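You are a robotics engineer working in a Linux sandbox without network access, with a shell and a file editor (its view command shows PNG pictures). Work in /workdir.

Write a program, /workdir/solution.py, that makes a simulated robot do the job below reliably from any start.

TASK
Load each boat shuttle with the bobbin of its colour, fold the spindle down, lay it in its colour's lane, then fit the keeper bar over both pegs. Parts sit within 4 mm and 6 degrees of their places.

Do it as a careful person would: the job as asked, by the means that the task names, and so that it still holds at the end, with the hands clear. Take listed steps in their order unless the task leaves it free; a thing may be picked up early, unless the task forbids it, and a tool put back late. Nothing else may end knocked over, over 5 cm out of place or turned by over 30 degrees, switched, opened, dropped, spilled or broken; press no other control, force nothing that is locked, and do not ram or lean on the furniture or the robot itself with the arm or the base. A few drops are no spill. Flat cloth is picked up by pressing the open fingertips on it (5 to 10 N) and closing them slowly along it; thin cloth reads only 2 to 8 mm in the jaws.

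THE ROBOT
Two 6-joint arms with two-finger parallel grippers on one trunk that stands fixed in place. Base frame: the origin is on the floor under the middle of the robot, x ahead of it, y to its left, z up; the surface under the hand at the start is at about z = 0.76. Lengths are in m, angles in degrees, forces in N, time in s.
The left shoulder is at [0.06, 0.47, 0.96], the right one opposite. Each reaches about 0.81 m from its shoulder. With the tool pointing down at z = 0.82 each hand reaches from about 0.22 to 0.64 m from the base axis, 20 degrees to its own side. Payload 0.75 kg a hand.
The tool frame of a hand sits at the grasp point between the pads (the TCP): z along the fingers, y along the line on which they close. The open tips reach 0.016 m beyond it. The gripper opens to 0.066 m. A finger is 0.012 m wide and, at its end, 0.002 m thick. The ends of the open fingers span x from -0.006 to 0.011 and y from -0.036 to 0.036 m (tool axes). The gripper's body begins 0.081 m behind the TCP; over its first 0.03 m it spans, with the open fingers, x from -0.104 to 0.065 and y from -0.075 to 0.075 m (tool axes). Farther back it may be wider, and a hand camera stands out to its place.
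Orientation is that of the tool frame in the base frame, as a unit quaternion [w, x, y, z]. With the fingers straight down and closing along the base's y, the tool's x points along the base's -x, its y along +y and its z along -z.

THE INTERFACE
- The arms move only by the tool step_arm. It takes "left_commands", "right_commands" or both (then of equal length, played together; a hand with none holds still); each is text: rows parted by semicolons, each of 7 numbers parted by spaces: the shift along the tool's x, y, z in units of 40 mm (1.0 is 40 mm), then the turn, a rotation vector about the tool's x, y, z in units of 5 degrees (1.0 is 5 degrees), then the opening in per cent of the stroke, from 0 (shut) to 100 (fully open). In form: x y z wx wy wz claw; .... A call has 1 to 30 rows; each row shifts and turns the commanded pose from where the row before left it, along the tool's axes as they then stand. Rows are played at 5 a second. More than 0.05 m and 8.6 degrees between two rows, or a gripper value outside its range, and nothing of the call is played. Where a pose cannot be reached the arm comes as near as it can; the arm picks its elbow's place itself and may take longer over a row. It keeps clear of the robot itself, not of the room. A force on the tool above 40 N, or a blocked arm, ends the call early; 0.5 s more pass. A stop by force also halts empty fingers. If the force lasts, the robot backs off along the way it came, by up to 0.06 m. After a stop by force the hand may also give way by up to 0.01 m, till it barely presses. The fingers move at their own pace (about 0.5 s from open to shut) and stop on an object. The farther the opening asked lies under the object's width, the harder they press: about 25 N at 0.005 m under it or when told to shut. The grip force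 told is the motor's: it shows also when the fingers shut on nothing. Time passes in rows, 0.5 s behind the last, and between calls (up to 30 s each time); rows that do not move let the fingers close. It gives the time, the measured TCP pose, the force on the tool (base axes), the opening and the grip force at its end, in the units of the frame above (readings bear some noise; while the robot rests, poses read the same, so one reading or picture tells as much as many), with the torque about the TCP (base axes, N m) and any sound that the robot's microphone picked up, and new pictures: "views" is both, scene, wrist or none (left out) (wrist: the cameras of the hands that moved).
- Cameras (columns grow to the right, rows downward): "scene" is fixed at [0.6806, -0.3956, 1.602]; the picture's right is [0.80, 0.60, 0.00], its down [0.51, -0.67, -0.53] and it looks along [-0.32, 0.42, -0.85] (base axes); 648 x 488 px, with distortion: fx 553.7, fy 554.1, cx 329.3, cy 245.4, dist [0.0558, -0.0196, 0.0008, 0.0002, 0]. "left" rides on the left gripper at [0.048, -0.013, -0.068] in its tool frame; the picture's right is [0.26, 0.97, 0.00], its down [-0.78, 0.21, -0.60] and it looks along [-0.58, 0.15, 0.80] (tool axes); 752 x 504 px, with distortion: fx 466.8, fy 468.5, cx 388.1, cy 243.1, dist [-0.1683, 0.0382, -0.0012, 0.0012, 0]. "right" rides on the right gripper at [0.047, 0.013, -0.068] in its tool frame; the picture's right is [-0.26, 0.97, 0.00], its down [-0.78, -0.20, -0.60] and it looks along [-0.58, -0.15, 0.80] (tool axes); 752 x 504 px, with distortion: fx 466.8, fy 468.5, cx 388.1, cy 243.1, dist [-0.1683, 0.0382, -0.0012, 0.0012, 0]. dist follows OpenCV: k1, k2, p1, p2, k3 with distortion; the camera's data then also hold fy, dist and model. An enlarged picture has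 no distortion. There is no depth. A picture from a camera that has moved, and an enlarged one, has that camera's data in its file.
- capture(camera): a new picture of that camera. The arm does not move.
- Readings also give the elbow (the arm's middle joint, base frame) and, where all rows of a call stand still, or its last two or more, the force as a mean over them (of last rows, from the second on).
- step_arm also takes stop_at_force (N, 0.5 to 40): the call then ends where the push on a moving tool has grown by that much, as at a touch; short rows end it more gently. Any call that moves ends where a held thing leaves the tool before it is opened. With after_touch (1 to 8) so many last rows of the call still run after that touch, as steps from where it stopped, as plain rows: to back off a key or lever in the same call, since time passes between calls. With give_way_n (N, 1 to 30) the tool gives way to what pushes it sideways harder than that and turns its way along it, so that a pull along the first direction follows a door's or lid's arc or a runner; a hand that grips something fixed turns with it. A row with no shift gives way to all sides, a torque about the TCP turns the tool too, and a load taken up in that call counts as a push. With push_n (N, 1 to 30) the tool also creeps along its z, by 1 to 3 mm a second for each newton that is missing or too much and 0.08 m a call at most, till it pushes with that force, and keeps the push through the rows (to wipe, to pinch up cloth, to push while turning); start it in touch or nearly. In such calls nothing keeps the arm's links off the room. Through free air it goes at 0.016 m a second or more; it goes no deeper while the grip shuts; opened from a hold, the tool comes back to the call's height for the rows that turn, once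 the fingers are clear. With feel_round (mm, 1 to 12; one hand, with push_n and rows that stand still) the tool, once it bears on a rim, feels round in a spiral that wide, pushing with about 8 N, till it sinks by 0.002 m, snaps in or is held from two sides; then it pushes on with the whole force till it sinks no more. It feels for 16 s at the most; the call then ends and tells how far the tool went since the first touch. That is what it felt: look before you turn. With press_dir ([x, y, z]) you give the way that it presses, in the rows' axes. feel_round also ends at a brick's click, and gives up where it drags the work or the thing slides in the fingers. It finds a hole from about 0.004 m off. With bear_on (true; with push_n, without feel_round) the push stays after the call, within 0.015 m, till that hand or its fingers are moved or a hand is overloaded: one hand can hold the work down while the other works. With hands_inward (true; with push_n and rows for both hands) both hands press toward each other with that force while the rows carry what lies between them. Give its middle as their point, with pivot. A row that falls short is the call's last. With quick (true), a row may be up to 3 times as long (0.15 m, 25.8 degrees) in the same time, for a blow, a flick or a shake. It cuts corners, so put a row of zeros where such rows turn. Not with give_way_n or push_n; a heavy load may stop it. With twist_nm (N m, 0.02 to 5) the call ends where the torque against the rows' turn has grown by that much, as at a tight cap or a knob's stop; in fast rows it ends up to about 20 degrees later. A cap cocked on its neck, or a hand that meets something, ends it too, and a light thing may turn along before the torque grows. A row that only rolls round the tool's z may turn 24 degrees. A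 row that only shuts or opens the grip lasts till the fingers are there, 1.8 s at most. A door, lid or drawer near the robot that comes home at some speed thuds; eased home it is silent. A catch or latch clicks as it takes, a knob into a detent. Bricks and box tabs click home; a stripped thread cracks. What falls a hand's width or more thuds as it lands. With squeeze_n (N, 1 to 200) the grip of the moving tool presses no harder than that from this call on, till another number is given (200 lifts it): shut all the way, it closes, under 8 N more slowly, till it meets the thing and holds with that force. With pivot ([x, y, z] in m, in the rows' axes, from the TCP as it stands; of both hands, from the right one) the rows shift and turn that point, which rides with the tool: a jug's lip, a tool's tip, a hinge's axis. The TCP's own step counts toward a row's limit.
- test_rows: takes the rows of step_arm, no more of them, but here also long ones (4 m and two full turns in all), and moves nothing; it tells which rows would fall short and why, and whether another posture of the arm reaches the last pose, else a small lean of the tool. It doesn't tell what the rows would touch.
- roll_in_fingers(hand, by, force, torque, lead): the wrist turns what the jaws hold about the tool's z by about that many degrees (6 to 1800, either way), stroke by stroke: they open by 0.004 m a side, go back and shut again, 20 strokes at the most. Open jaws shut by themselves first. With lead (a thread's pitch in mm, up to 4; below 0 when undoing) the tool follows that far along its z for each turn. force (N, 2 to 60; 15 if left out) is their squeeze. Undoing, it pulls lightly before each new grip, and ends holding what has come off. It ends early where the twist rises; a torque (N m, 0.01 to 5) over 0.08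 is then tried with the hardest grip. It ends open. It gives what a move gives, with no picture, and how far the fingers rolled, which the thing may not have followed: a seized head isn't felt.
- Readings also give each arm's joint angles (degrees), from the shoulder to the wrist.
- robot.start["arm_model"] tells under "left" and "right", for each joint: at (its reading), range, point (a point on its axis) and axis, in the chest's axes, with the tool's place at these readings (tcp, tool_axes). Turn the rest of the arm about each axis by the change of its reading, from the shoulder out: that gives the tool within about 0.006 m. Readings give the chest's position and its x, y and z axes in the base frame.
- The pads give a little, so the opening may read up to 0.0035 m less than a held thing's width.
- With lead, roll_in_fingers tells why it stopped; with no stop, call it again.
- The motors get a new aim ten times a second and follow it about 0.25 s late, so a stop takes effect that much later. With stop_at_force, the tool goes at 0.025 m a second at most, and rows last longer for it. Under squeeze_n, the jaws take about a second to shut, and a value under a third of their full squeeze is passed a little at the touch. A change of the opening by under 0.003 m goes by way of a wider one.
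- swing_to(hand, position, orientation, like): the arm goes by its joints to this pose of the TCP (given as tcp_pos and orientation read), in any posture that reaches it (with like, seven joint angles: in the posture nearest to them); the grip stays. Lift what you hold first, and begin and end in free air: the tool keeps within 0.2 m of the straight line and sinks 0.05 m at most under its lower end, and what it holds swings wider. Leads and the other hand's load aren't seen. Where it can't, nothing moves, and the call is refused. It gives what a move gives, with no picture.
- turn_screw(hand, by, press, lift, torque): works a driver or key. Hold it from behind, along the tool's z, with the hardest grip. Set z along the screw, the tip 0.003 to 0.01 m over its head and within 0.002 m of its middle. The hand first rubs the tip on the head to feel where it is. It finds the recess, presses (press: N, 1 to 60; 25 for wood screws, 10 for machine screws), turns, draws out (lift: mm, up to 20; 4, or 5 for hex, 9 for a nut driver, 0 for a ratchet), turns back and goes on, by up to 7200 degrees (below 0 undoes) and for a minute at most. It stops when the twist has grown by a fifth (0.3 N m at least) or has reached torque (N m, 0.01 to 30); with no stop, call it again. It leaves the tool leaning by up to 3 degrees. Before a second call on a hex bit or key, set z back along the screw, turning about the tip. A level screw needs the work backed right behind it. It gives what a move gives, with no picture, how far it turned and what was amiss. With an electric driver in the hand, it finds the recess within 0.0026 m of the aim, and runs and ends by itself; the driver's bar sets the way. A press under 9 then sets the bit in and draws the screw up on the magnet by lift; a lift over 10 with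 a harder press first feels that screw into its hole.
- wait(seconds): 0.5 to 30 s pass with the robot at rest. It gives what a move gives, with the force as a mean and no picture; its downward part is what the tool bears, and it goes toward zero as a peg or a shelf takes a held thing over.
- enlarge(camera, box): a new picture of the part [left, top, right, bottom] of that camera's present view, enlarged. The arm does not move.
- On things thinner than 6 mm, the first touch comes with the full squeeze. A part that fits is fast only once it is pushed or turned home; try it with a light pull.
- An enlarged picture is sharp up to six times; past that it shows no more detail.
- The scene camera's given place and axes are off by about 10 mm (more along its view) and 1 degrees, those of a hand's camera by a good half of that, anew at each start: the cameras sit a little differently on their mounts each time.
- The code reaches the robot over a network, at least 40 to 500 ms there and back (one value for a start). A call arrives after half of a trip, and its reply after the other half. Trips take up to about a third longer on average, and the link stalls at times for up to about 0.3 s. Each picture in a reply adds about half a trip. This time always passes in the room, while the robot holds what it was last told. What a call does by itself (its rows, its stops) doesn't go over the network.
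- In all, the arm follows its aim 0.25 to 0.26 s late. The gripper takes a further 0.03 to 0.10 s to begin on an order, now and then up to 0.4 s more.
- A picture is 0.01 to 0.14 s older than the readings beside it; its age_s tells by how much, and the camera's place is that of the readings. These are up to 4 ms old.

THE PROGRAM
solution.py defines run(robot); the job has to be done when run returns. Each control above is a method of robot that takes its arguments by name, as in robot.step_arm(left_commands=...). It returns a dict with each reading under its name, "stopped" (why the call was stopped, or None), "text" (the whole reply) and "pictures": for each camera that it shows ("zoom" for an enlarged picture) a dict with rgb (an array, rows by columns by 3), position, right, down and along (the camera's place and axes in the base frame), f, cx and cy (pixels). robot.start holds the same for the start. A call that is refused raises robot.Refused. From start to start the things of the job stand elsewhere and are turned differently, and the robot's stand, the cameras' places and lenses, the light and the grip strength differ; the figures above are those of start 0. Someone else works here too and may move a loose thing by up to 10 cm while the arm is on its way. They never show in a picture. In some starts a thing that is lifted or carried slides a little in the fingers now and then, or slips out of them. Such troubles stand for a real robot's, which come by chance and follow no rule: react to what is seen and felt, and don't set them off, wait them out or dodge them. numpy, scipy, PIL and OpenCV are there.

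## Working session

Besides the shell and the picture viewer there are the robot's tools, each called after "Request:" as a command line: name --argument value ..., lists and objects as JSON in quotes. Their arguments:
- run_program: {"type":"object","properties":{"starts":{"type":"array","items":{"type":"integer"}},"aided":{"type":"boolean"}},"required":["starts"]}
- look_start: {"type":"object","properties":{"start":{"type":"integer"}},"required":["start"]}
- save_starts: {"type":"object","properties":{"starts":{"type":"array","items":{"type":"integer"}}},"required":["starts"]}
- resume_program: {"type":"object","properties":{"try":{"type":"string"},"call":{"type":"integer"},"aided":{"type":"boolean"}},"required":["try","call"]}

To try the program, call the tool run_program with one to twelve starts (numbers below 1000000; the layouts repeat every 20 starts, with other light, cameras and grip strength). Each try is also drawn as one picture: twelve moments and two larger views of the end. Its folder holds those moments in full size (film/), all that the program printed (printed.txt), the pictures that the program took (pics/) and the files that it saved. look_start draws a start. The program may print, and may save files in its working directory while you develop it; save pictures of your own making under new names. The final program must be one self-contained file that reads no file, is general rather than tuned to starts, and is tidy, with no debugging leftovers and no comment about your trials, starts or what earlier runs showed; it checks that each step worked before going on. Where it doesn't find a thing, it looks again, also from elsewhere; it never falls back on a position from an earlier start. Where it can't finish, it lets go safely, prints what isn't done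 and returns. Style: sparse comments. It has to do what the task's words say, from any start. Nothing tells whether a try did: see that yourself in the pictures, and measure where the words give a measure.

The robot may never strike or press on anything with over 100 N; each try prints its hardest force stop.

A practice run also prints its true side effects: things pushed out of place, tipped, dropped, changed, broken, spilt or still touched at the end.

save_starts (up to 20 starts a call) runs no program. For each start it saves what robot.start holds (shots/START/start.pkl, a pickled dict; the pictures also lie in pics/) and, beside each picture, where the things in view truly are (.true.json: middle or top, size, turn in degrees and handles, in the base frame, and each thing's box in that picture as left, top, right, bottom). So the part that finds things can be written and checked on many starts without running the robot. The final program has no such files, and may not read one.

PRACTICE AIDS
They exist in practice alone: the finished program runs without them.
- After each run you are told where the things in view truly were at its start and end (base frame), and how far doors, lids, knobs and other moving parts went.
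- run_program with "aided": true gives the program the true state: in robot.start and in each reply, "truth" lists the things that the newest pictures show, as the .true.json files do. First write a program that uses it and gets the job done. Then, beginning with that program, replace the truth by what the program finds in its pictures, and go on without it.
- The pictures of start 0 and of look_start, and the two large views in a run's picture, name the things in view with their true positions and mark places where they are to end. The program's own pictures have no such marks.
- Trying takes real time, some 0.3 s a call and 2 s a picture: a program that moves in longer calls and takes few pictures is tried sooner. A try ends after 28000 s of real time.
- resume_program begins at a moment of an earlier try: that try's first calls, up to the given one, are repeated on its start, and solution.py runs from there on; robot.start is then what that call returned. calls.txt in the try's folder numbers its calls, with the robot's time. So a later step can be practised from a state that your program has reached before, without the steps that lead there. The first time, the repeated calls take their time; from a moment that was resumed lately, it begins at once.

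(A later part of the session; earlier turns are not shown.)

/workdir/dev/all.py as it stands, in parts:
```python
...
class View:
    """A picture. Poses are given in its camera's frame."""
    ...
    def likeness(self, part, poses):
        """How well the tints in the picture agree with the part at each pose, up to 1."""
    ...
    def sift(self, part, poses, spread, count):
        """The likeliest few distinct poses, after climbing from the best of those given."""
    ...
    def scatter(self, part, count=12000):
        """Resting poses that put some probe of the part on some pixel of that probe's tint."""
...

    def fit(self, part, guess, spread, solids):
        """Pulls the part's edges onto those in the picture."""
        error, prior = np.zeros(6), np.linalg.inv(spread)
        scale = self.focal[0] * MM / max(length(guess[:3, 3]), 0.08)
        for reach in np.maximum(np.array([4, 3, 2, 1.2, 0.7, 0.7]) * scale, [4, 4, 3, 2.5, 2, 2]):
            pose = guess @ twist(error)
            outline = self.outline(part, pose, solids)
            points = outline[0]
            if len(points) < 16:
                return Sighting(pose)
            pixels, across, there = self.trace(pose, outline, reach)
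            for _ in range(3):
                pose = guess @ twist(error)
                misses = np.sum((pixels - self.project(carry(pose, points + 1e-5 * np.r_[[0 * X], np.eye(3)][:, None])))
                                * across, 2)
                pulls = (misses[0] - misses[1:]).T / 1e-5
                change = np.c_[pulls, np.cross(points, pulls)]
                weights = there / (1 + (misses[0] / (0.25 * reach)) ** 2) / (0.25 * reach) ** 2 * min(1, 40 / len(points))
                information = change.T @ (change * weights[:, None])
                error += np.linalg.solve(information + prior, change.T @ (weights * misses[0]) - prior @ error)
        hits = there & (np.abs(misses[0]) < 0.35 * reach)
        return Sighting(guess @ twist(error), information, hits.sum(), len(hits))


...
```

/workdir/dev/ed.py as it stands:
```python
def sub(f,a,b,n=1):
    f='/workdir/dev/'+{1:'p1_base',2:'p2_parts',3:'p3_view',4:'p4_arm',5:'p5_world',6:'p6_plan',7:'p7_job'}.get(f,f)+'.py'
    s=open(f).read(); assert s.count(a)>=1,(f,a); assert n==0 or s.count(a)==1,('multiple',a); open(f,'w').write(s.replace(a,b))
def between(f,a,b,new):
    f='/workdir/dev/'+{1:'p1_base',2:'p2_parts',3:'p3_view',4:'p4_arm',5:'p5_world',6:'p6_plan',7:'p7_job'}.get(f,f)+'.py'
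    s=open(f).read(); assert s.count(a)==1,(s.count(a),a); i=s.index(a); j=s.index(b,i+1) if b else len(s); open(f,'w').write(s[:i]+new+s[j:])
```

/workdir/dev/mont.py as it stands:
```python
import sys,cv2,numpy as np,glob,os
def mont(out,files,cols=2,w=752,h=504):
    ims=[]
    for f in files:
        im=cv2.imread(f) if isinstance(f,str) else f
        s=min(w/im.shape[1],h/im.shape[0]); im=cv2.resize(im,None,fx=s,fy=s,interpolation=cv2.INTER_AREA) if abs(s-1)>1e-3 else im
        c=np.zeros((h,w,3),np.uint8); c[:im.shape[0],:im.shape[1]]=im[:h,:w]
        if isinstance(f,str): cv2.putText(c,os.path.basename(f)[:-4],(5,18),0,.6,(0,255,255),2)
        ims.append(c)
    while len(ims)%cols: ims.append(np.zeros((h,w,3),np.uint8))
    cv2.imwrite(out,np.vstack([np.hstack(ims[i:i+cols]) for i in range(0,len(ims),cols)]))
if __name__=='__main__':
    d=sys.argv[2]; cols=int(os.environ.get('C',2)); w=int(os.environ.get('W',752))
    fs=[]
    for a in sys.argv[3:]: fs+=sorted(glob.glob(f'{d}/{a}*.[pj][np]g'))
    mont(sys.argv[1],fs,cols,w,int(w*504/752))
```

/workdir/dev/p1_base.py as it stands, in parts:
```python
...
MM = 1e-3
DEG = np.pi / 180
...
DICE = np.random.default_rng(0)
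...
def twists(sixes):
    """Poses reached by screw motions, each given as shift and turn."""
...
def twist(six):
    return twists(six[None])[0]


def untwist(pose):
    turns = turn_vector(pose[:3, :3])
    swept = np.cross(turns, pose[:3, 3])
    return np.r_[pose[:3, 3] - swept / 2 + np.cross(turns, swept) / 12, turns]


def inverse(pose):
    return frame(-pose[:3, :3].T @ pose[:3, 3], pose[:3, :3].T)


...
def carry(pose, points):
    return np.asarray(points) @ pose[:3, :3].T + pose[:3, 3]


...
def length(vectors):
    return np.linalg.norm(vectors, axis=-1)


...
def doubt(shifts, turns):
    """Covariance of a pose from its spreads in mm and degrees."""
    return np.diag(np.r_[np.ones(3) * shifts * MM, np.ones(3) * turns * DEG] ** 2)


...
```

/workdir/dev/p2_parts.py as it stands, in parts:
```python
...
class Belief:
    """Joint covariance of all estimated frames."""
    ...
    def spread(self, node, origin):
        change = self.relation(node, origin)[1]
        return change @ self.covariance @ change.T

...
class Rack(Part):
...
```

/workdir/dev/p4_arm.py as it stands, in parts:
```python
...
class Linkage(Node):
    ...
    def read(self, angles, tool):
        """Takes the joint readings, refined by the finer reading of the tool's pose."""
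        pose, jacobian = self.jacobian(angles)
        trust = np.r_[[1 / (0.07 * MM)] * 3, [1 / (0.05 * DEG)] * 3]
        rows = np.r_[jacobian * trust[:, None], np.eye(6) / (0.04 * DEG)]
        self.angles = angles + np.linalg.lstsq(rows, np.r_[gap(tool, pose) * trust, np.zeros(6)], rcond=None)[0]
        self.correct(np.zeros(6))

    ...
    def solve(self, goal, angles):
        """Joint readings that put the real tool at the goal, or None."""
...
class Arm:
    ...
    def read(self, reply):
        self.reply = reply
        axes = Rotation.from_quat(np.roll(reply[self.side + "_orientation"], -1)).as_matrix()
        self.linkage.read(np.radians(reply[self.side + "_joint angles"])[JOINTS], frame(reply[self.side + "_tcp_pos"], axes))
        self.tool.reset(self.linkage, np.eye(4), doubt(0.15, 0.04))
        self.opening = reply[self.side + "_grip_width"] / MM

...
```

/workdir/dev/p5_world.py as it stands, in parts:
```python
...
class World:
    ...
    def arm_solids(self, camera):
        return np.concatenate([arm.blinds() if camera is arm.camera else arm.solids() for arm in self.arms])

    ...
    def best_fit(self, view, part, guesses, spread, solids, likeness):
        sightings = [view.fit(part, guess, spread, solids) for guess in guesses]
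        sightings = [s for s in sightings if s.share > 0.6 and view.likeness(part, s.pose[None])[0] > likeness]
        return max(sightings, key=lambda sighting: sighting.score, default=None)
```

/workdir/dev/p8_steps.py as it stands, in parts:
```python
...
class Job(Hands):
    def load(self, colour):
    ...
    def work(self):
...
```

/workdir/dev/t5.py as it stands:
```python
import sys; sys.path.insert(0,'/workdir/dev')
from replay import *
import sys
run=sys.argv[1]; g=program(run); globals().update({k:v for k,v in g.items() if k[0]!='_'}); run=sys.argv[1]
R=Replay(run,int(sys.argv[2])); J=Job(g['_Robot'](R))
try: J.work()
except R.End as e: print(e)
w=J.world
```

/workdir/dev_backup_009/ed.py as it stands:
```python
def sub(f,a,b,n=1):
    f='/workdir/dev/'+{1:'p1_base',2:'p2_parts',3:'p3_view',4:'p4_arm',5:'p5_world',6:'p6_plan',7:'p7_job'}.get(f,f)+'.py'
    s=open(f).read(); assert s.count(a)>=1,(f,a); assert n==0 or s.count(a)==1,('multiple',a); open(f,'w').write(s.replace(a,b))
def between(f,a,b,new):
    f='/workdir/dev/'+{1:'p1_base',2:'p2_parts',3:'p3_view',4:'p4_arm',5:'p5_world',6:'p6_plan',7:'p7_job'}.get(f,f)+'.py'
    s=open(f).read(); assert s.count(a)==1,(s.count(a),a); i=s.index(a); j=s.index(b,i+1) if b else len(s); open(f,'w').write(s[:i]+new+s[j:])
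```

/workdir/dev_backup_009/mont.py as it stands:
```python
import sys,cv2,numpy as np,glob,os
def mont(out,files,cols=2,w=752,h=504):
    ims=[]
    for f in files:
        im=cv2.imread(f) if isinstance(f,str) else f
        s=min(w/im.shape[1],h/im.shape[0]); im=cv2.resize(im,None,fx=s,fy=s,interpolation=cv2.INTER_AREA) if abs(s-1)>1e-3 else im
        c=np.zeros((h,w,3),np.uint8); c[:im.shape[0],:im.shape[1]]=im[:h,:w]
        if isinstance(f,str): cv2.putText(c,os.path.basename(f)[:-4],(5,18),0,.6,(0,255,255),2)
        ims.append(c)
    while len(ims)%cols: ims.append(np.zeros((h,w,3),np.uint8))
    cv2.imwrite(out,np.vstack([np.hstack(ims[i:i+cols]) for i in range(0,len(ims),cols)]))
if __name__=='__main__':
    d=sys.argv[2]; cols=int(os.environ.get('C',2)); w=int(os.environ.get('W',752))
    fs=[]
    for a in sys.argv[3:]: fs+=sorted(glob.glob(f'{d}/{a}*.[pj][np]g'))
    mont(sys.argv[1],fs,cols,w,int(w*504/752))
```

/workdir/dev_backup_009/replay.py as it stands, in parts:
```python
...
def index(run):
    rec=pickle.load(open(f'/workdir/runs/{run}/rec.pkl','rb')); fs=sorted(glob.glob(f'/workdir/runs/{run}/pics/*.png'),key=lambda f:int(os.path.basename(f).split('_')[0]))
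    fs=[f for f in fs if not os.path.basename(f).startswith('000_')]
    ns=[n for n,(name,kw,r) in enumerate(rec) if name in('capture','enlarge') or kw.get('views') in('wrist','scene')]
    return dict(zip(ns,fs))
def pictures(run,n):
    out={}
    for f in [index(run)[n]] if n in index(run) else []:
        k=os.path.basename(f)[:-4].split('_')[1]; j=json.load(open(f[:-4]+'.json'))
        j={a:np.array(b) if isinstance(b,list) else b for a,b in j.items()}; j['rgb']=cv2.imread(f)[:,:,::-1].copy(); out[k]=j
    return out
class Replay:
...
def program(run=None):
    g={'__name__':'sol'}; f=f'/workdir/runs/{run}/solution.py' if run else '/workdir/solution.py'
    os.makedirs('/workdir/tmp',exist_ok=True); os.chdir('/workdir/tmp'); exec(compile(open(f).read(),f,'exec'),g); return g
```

```bash
cd /workdir; for r in runs/011_*; do echo $(basename $r) $(grep -m1 'pic right' $r/log.txt | cut -c20-70) '|' $(grep -m1 'pic left' $r/log.txt | cut -c20-70) '| n!=' $(grep -o '![0-9]*' $r/log.txt | wc -l); done; for r in runs/010_*; do echo $(basename $r) 'n!=' $(grep -o '![0-9]*' $r/log.txt | wc -l); done
cat > /tmp/a.py <<'E'
import sys; sys.argv=['t5','011_start13','8']
exec(open('/workdir/dev/t5.py').read())
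R.upto=99; R.n=8
arm=J.right; arm.read(R.rec[9][2]); pic=pictures('011_start13',9)['right']
v=View(pic,arm.camera,w.arm_solids(arm.camera)); part=w.rack
others=[carry(p.pose,p.solids) for p in w.parts if p.found and p is not part]
solids=carry(inverse(v.camera.pose),np.concatenate(others+[w.arm_solids(v.camera)]))
exp=inverse(v.camera.pose)@part.pose; sp=w.belief.spread(part,v.camera); print('sd',np.sqrt(np.diag(sp))/np.repeat([MM,DEG],3))
draws=v.scatter(part); gs=v.sift(part,draws,doubt((4,4,2),2),5); b=w.best_fit(v,part,gs,doubt(4,2),solids,.35); T=b.pose
e=untwist(inverse(exp)@T); print('true offset',e/np.repeat([MM,DEG],3),'chi',e@np.linalg.solve(sp,e),'like',v.likeness(part,T[None]),b.hits,b.points)
for k in range(3):
    draws=exp@twists(DICE.multivariate_normal(np.zeros(6),2*sp+part.play,3000))
    for g in v.sift(part,draws,(sp+part.play)/9,2):
        s=v.fit(part,g,sp+part.play/2+doubt(.5,.2),solids)
        print(untwist(inverse(T)@g)/np.repeat([MM,DEG],3),v.likeness(part,g[None]),'->',untwist(inverse(T)@s.pose)/np.repeat([MM,DEG],3),s.hits,s.points)
E
time python3 /tmp/a.py
```

```text
011_start11 ht ra[313/334 x3 25.5mm 5.9d] | t ra[287/314 x3 5.6mm 3.2d] | n!= 11
011_start12 ht ra[296/329 x0NEW 2.2mm 1.6d] | t ra[291/329 x1NEW 0.9mm 2.9d] | n!= 11
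011_start13 ht ra[292/332 x0NEW 9.9mm 1.3d] | t ra[286/310 x1NEW 1.4mm 2.5d] | n!= 13
011_start14 ht ra[303/328 x1NEW 0.3mm 3.0d] | t ra[201/301 x0NEW 6.9mm 0.4d] | n!= 13
011_start15 ht ra[214/313 x6 30.7mm 4.1d] tebo[69/69 x8!82 14.0 | t ra[283/331 x0NEW 1.8mm 1.4d] | n!= 15
011_start16 ht ra[316/336 x3 15.1mm 3.4d] | t ra[314/346 x3 12.9mm 5.2d] | n!= 9
011_start18 ht ra[295/339 x1 16.2mm 2.1d] | t ra[198/326 x6 11.2mm 4.2d] pubo[78/79 x1!62 2.6mm | n!= 14
011_start3 ht ra[300/321 x0NEW 6.5mm 0.5d] | t ra[301/332 x0 9.0mm 1.8d] | n!= 11
011_start4 ht MISS:ra | t ra[285/317 x2 15.2mm 3.4d] | n!= 82
011_start6 ht ra[305/336 x3 20.6mm 4.5d] | t ra[309/346 x0NEW 4.8mm 0.7d] | n!= 13
011_start8 ht MISS:ra | t ra[201/300 x1NEW 8.0mm 1.0d] | n!= 8
011_start9 ht ra[287/317 x5 19.9mm 6.5d] | t ra[306/329 x5 12.5mm 7.6d] | n!= 19
010_start1 n!= 12
010_start10 n!= 8
010_start17 n!= 6
010_start2 n!= 4
010_start3 n!= 20
010_start4 n!= 27
010_start6 n!= 10
010_start7 n!= 8
end
sd [24.08 26.04 19.35  3.16  3.37  3.3 ]
true offset [19.06 -1.72 -9.63 -0.35 -1.09 -0.36] chi 1.1199543774025285 like [0.65] 292 332
[ -5.97  15.19 -12.57  -1.84   0.05   1.03] [0.67] -> [-2.87  7.6  -4.66 -2.04  1.52  1.39] 190 340
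[ -9.7   -2.57 -18.18   0.33   0.97  -0.34] [0.66] -> [ -6.92  -1.14 -11.13   0.15   2.95  -0.16] 151 351
[ -8.22  10.03 -14.55   2.94  -1.81  -1.74] [0.69] -> [ -7.45   7.75 -11.46   2.1   -1.28  -1.23] 118 345
[ -9.74  -2.82 -16.74   1.04  -0.08  -0.72] [0.67] -> [ -7.33  -1.19 -11.72   0.13   3.04  -0.1 ] 143 353
[ -8.16  14.47 -16.64   0.81   1.47   0.12] [0.7] -> [-2.94  7.58 -4.79 -1.94  1.53  1.37] 194 340
[ -5.07  12.53 -11.01  -1.13   0.78   0.86] [0.69] -> [-2.87  7.6  -4.67 -2.03  1.53  1.39] 190 340
real	0m12.809s
user	0m15.476s
sys	0m1.342s
```

```bash
cd /workdir; cat > dev/b1.py <<'E'
# collect first hand-camera looks at the rack: picture, true pose in camera, prior
import sys; sys.path.insert(0,'/workdir/dev')
from replay import *
out=[]
for run in sorted(os.path.basename(d) for d in glob.glob('/workdir/runs/011_*')):
    g=program(run); R=Replay(run,5); J=g['Job'](g['_Robot'](R))
    try: J.work()
    except R.End: pass
    w=J.world; idx=index(run)
    for arm in w.arms:
        n=min(n for n,f in idx.items() if f.endswith(arm.side+'.png'))
        arm.read(R.rec[n][2]); pic=pictures(run,n)[arm.side]; v=g['View'](pic,arm.camera,w.arm_solids(arm.camera)); part=w.rack
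        inv=g['inverse'](v.camera.pose); others=[g['carry'](p.pose,p.solids) for p in w.parts if p.found and p is not part]
        solids=g['carry'](inv,np.concatenate(others+[w.arm_solids(v.camera)])); best=None
        for k in range(4):
            gs=v.sift(part,v.scatter(part),g['doubt']((4,4,2),2),5); b=w.best_fit(v,part,gs,g['doubt'](8,3),solids,.35)
            if b: b=v.fit(part,b.pose,g['doubt'](8,3),solids)
            if b and (best is None or b.score>best.score): best=b
        print(run,arm.side,best and (best.hits,best.points),flush=True)
        if best: out.append(dict(run=run,pic=pic,cam=v.camera.pose,blinds=w.arm_solids(v.camera),solids=solids,T=best.pose,sp=w.belief.spread(part,v.camera),exp=inv@part.pose))
pickle.dump(out,open('/workdir/tmp/b1.pkl','wb'))
E
python3 dev/b1.py | tr '\n' ';'
```

```text
011_start11 left (np.int64(288), 314);011_start11 right (np.int64(313), 334);011_start12 left (np.int64(289), 327);011_start12 right (np.int64(296), 329);011_start13 left (np.int64(286), 310);011_start13 right (np.int64(292), 332);011_start14 left (np.int64(285), 306);011_start14 right (np.int64(303), 328);011_start15 left (np.int64(277), 319);011_start15 right (np.int64(289), 321);011_start16 left (np.int64(315), 346);011_start16 right (np.int64(316), 336);011_start18 left (np.int64(291), 315);011_start18 right (np.int64(295), 339);011_start3 left (np.int64(301), 332);011_start3 right (np.int64(300), 321);011_start4 left (np.int64(285), 317);011_start4 right None;011_start6 left (np.int64(309), 346);011_start6 right (np.int64(304), 336);011_start8 left (np.int64(294), 315);011_start8 right (np.int64(180), 309);011_start9 left (np.int64(308), 329);011_start9 right (np.int64(288), 317);
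```

```bash
cd /workdir; python3 - <<'E'
import sys; sys.path.insert(0,'dev')
from mont import mont
import glob
mont('v/a.png',[sorted(glob.glob(f'runs/011_start{i}/ov/*_{s}.jpg'))[0] for i,s in ((4,'right'),(8,'right'),(13,'right'),(8,'left'))],2,752,504)
E
```

```text
(no output)
```

View /workdir/v/a.png

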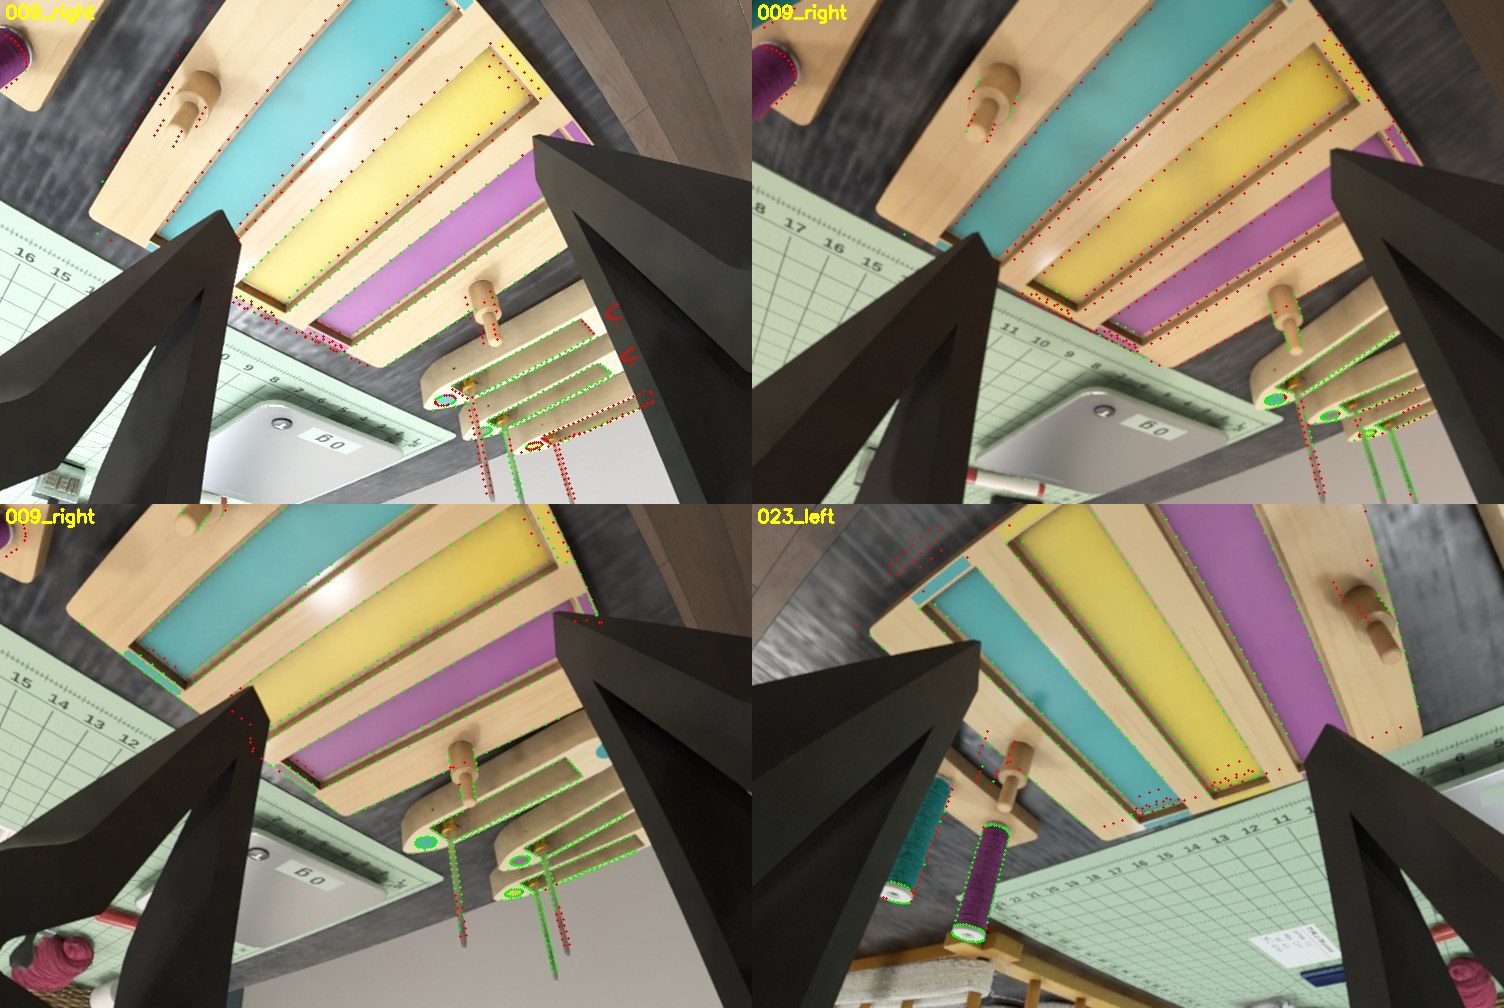

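```bash
cd /workdir/dev; python3 - <<'E'
from ed import *
sub(3,"    def fit(self, part, guess, spread, solids):\n        \"\"\"Pulls the part's edges onto those in the picture.\"\"\"","    def fit(self, part, guess, spread, solids, span=4):\n        \"\"\"Pulls the part's edges onto those in the picture, from up to span mm away.\"\"\"")
sub(3,"        for reach in np.maximum(np.array([4, 3, 2, 1.2, 0.7, 0.7]) * scale, [4, 4, 3, 2.5, 2, 2]):\n","        for distance in [d for d in (18, 15, 12, 10, 8, 6.5, 5, 4, 3, 2, 1.2, 0.7, 0.7) if d <= span]:\n            reach = max(distance * scale, min(4, 1.4 + 0.85 * distance))\n")
E
cat > b2.py <<'E'
from lib import *
D=pickle.load(open('/workdir/tmp/b1.pkl','rb')); B=Belief(); part=Rack(B)
class Cam: pass
rng=np.random.default_rng(1); res={}
for d in D:
    c=Cam(); c.pose=d['cam']; v=View(d['pic'],c,d['blinds']); T=d['T']; sp=d['sp']; play=sp+part.play/2+doubt(.5,.2); row=[]
    if d['run'].endswith('t8') and d['pic'] is not None:
        s=v.fit(part,T,play,d['solids'],18); T=s.pose
    for k in range(6):
        exp=T@twist(rng.multivariate_normal(np.zeros(6),sp*1.2))
        draws=exp@twists(DICE.multivariate_normal(np.zeros(6),2*sp+part.play,3000)); gs=v.sift(part,draws,(sp+part.play)/9,2)
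        for name,guesses,span in (('sift4',gs,4),('sift10',gs,10),('sift18',gs,18),('exp18',[exp],18)):
            t0=time.time(); ss=[v.fit(part,g,play,d['solids'],span) for g in guesses]; s=max(ss,key=lambda s:s.score)
            ok=length(untwist(inverse(T)@s.pose)[:3])<2.5*MM
            res.setdefault(name,[]).append((ok,s.share,time.time()-t0))
    print(d['run'],{k:sum(x[0] for x in r[-6:]) for k,r in res.items()},flush=True)
for k,r in res.items():
    r=np.array(r); print(k,r[:,0].mean(),'good share',np.percentile(r[r[:,0]==1,1],[0,10,50]),'bad share',np.percentile(r[r[:,0]==0,1],[50,90,100]) if (r[:,0]==0).any() else None,r[:,2].mean())
E
cd ..; time python3 dev/b2.py | tail -12
```

```text
011_start3 {'sift4': np.int64(3), 'sift10': np.int64(6), 'sift18': np.int64(6), 'exp18': np.int64(1)}
011_start4 {'sift4': np.int64(5), 'sift10': np.int64(5), 'sift18': np.int64(6), 'exp18': np.int64(0)}
011_start6 {'sift4': np.int64(1), 'sift10': np.int64(6), 'sift18': np.int64(6), 'exp18': np.int64(2)}
011_start6 {'sift4': np.int64(4), 'sift10': np.int64(6), 'sift18': np.int64(6), 'exp18': np.int64(0)}
011_start8 {'sift4': np.int64(3), 'sift10': np.int64(6), 'sift18': np.int64(6), 'exp18': np.int64(2)}
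011_start8 {'sift4': np.int64(6), 'sift10': np.int64(6), 'sift18': np.int64(6), 'exp18': np.int64(2)}
011_start9 {'sift4': np.int64(3), 'sift10': np.int64(6), 'sift18': np.int64(6), 'exp18': np.int64(1)}
011_start9 {'sift4': np.int64(4), 'sift10': np.int64(6), 'sift18': np.int64(6), 'exp18': np.int64(1)}
sift4 0.5507246376811594 good share [0.36 0.87 0.91] bad share [0.4  0.61 0.76] 0.18441429863805356
sift10 0.9782608695652174 good share [0.84 0.88 0.92] bad share [0.61 0.66 0.67] 0.34504871955816296
sift18 0.9927536231884058 good share [0.86 0.88 0.91] bad share [0.57 0.57 0.57] 0.508719297422879
exp18 0.34782608695652173 good share [0.83 0.87 0.91] bad share [0.17 0.5  0.64] 0.25798035013502923
real	3m22.241s
user	3m29.077s
sys	0m1.985s
```

```bash
cd /workdir; grep -B9 -A14 'STOPPED' runs/011_start4/log.txt | cut -c1-210; grep -B16 -A22 'SETBACK' runs/011_start6/log.txt | cut -c1-180
```

```text
293   440 lay teal
294   440   pic scene ra[363/397 x5 0.7mm 0.2d]
294   440 pick left teal shuttle rack
294   440 calibrate left
296   444   pic left tesh[76/84 x0!67 2.8mm 0.5d]
297   444   pic scene tesh[70/70 x0!41 2.6mm 0.3d]
299   447   pic left tesh[76/91 x0!59 2.9mm 0.7d]
301   449   settle 2 [-0.32 -0.04 -1.31]
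302   451   grip (0,) -> 35.4 23.2 tilt 1 q [ 27.  28. 104.   2.  48.  27.]
304   453 STOPPED stopped in row 1 (left hand): the held thing left the tool; the commanded pose is now the measured one
304   453 SETBACK pick the left arm stopped: stopped in row 1 (left hand): the held thing left the tool; the commanded pose is now the measured one
304   453 recover
307   458   pic scene ra[362/397 x12 1.4mm 0.1d] yesh[122/122 x9 1.4mm 0.6d] tesh[121/126 x1NEW 17.6mm 2.7d] push[123/123 x8 1.1mm 0.8d] ba[117/136 x10 3.0mm 0.4d] yebo[47/66 x2 0.4mm 0.3d] tebo[38/53 x10!32 3.
307   458 lay teal
308   458   pic scene ra[364/397 x3 0.7mm 0.2d]
308   458 pick left teal shuttle rack
308   458 calibrate left
310   464   pic left tesh[96/102 x1!86 3.5mm 0.5d] push[60/76 x0!60 2.8mm 0.2d]
311   464   pic scene tesh[91/91 x0!64 3.1mm 0.3d] push[60/60 x0!45 2.8mm 0.1d]
313   468   pic left tesh[112/131 x0!71 3.2mm 0.2d]
316   471   settle 3 [-1.22 -0.81 -0.07]
317   472   grip (0,) -> 35.2 22.7 tilt 1 q [ 31.  21. 115.   2.  43.  35.]
319   474   pic left tesh[101/117 x7 0.7mm 0.9d]
321   480   pic left ra[81/108 x9!243 9.3mm 0.1d] tesh[99/117 x3 0.5mm 0.1d]
 46    98   pic scene yesh[109/126 x10 2.5mm 1.9d]
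 47    98   pic scene yebo[91/91 x0!68 2.6mm 0.5d]
 47    98 pick left yellow bobbin yellow shuttle
 47    98 calibrate left
 49   108   pic left yebo[71/72 x2 1.3mm 0.4d]
 50   108   pic scene yebo[62/66 x0 0.1mm 0.1d]
 52   111   pic left yebo[67/76 x2 0.1mm 0.2d]
 53   113   settle 1 [ 0.6   1.02 -1.27]
 54   114   grip (0,) -> 19.3 30.2 tilt 20 q [66. 49. 58. -0. 53.  4.]
 56   116   pic left yebo[54/63 x0 1.1mm 0.5d]
 59   125   pic left yebo[57/63 x7 0.2mm 0.5d] hid:yesh
 60   125   pic scene yesh[68/78 x6 4.9mm 1.7d] yebo[64/68 x9 1.2mm 0.1d]
 62   128   pic left yebo[57/65 x3 0.3mm 0.2d] hid:yesh
 63   128   pic scene yesh[62/72 x3 3.9mm 0.8d] yebo[64/71 x1 0.6mm 0.1d]
 65   130   settle 2 [ 0.11 -0.75  0.86]
 66   132 depth 7 [[ 3.15 -1.48  6.26]] [-7.7, 1.0, 3.7]
 66   132 SETBACK load the yellow bobbin does not slide on
 66   132 recover
 69   137   pic scene ra[386/397 x1 0.3mm 0.1d] yesh[126/126 x4 0.3mm 0.2d] tesh[120/120 x2 0.3mm 0.3d] push[122/122 x7 0.5mm 0.2d] ba[123/135 x0 0.2mm 0.1d] yebo[16/16 x6 1.5mm 0.
 69   137 load yellow
 70   137   pic scene yesh[107/126 x11 1.0mm 0.3d]
 72   143   pic left yebo[56/65 x22 0.5mm 0.6d] hid:yesh
 73   143   pic scene yesh[51/60 x3 2.3mm 0.3d] yebo[60/64 x10 1.1mm 0.5d]
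 75   146   pic left yebo[58/65 x16 0.4mm 0.5d] hid:yesh
 76   146   pic scene yesh[56/68 x6 1.3mm 1.8d] yebo[65/72 x6 0.6mm 0.4d]
 76   146   settle 0 [ 0.64 -0.11  1.19]
 77   148 depth 7 [[ 2.14 -1.32  1.74]] [-6.1, 2.2, -1.0]
 78   149 depth 25 [[1.47 0.06 3.88]] [1.6, -0.3, 3.7]
 79   151 depth 55 [[1.42 0.51 2.32]] [1.4, 1.0, 3.2]
 80   152 depth 84 [[ 1.86 -1.07  3.11]] [2.0, 0.0, 2.4]
 81   152   pic scene yesh[34/46 x1!345 3.2mm 1.8d] yebo[56/59 x5 0.6mm 0.3d]
 82   155   grip (29,) -> 28.6 0.0 tilt 20 q [ 22.   5. 129. -23.  31.  62.]
 84   156   pic scene yesh[70/87 x0 0.7mm 0.4d] yebo[82/84 x1 1.7mm 1.5d]
 84   156 seat [ 0.12  0.11 14.05] 1.3024948051339431
 84   156 fold yellow
 85   156   pic scene yesh[73/88 x0 0.4mm 0.1d] yebo[83/85 x0 0.7mm 0.0d]
 87   161   pic left yebo[16/23 x4 1.3mm 0.4d] hid:yesh
 88   161   pic scene  hid:yesh hid:yebo
 90   164   settle 1 [-0.19  0.57  0.37]
```

```bash
cd /workdir; sed -n 20,42p runs/011_start6/log.txt | cut -c1-200; C=3 W=620 python3 dev/mont.py v/a.png runs/011_start6/ov 046 059 060 062 063 081
```

```text
 25    54   pic scene ra[371/397 x13 0.9mm 0.0d]
 28    62   pic scene ra[387/397 x3 0.5mm 0.1d]
 29    64   pic left ra[309/346 x0NEW 4.8mm 0.7d]
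 31    70   pic scene ra[379/390 x3 1.4mm 0.2d]
 32    72   pic left ra[279/305 x2 4.1mm 0.9d]
 34    77   pic scene ra[341/349 x0 0.2mm 0.1d]
 35    79   pic left ra[284/299 x1 1.2mm 0.2d]
 37    83   pic scene yesh[108/108 x0 0.2mm 0.2d]
 38    85   pic left yesh[119/132 x2 1.8mm 0.4d]
 40    88   pic scene yesh[108/108 x0 0.3mm 0.2d]
 41    90   pic left yesh[120/123 x2 0.5mm 0.9d]
 43    96   pic scene yesh[108/108 x0 0.3mm 0.1d]
 44    98   pic left yesh[116/117 x12 1.1mm 1.4d]
 44    98 load yellow
 45    98   pic scene yesh[99/118 x17 1.4mm 0.2d]
 46    98   pic scene yesh[109/126 x10 2.5mm 1.9d]
 47    98   pic scene yebo[91/91 x0!68 2.6mm 0.5d]
 47    98 pick left yellow bobbin yellow shuttle
 47    98 calibrate left
 49   108   pic left yebo[71/72 x2 1.3mm 0.4d]
 50   108   pic scene yebo[62/66 x0 0.1mm 0.1d]
 52   111   pic left yebo[67/76 x2 0.1mm 0.2d]
 53   113   settle 1 [ 0.6   1.02 -1.27]
```

View /workdir/v/a.png

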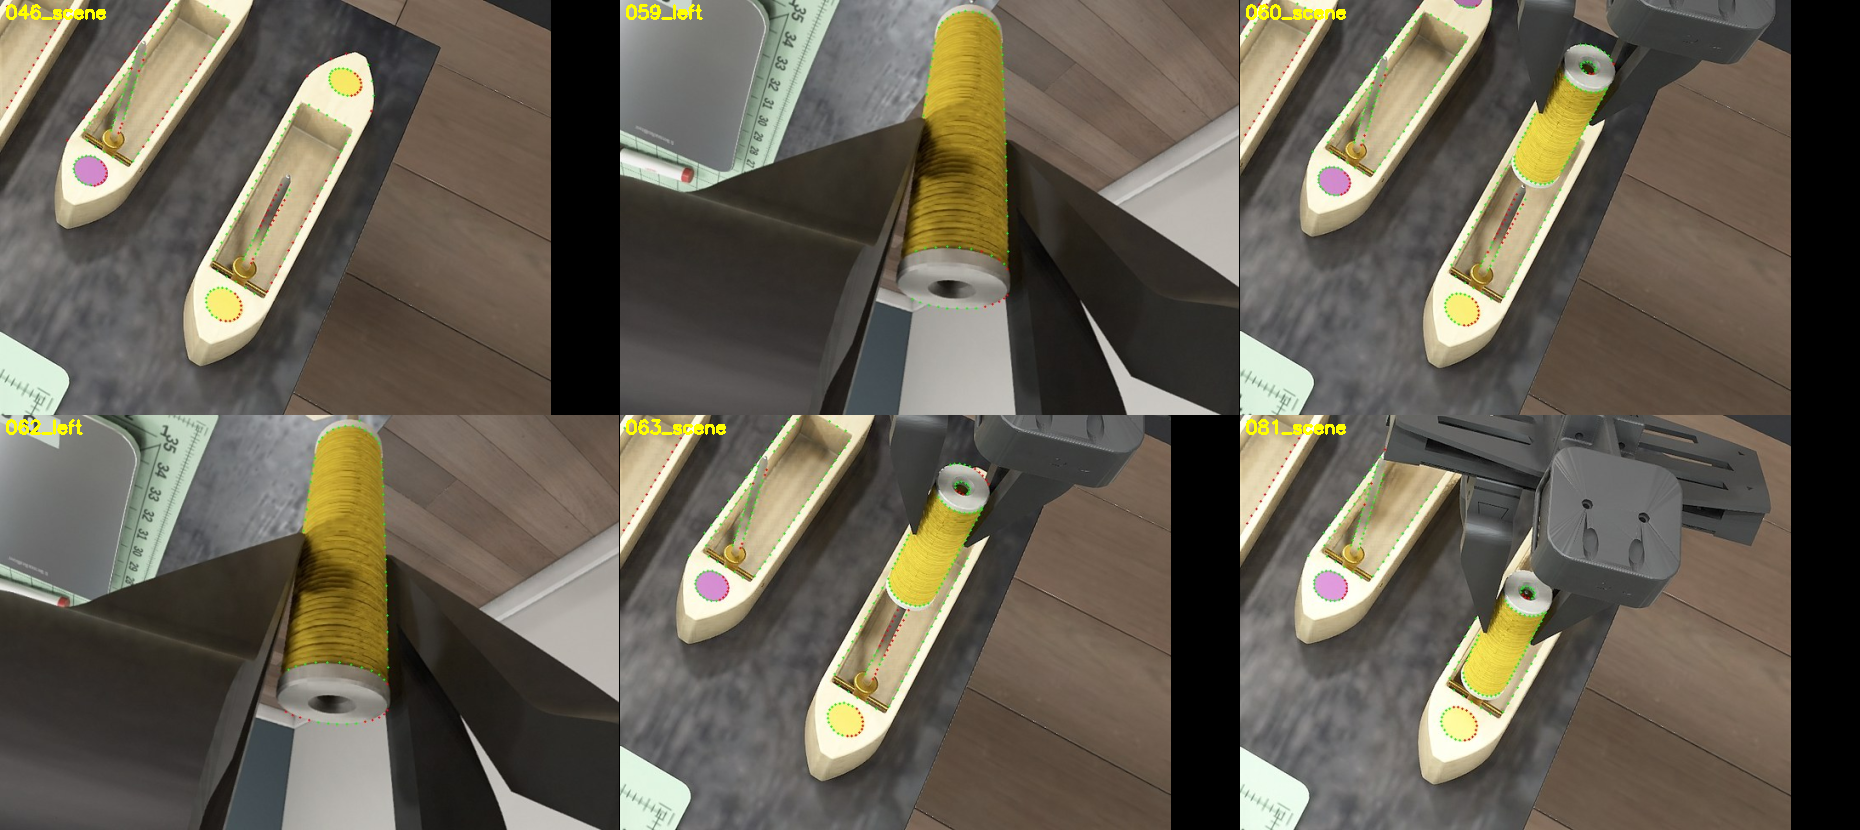

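```bash
cd /workdir; python3 --version; sed -n '/^class Spindle/,/^class Bobbin/p' dev/p2_parts.py; python3 - <<'E'
import sys,glob,cv2; sys.path.insert(0,'dev')
from mont import mont
from replay import index
ims=[]
for run,n,box in (('011_start6',46,(250,180,420,380)),('011_start13',9,(380,220,640,480))):
    im=cv2.imread(index(run)[n]); ims.append(cv2.resize(im[box[1]:box[3],box[0]:box[2]],None,fx=4,fy=4,interpolation=cv2.INTER_CUBIC))
mont('v/a.png',ims,2,700,700)
E
```

```text
Python 3.13.15
class Spindle(Part):
    """Its frame lies in the hinge, with z along the rod."""
    solids = np.array([post(0, 2, 10, 98)])
    free_play = doubt(0.05, (0.05, 12, 0.05))
    tip, collar = 98, 12

    @property
    def angle(self):
        """Degrees from upright; 90 is folded down."""
        return turn_vector(self.local[:3, :3])[1] / DEG

    def seats(self):
        return [shift(z=self.collar) @ spin(Z * azimuth * DEG) for azimuth in range(0, 360, 20)]

    def set_angle(self, angle, spread):
        self.reset(self.parent, Shuttle.hinge @ spin(Y * angle * DEG), doubt(0.05, (0.05, spread, 0.05)))

    def edges(self, eye):
        yield flanks(0, 1.95, 18, 90, 16, eye), "any", True


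class Bobbin(Part):
```

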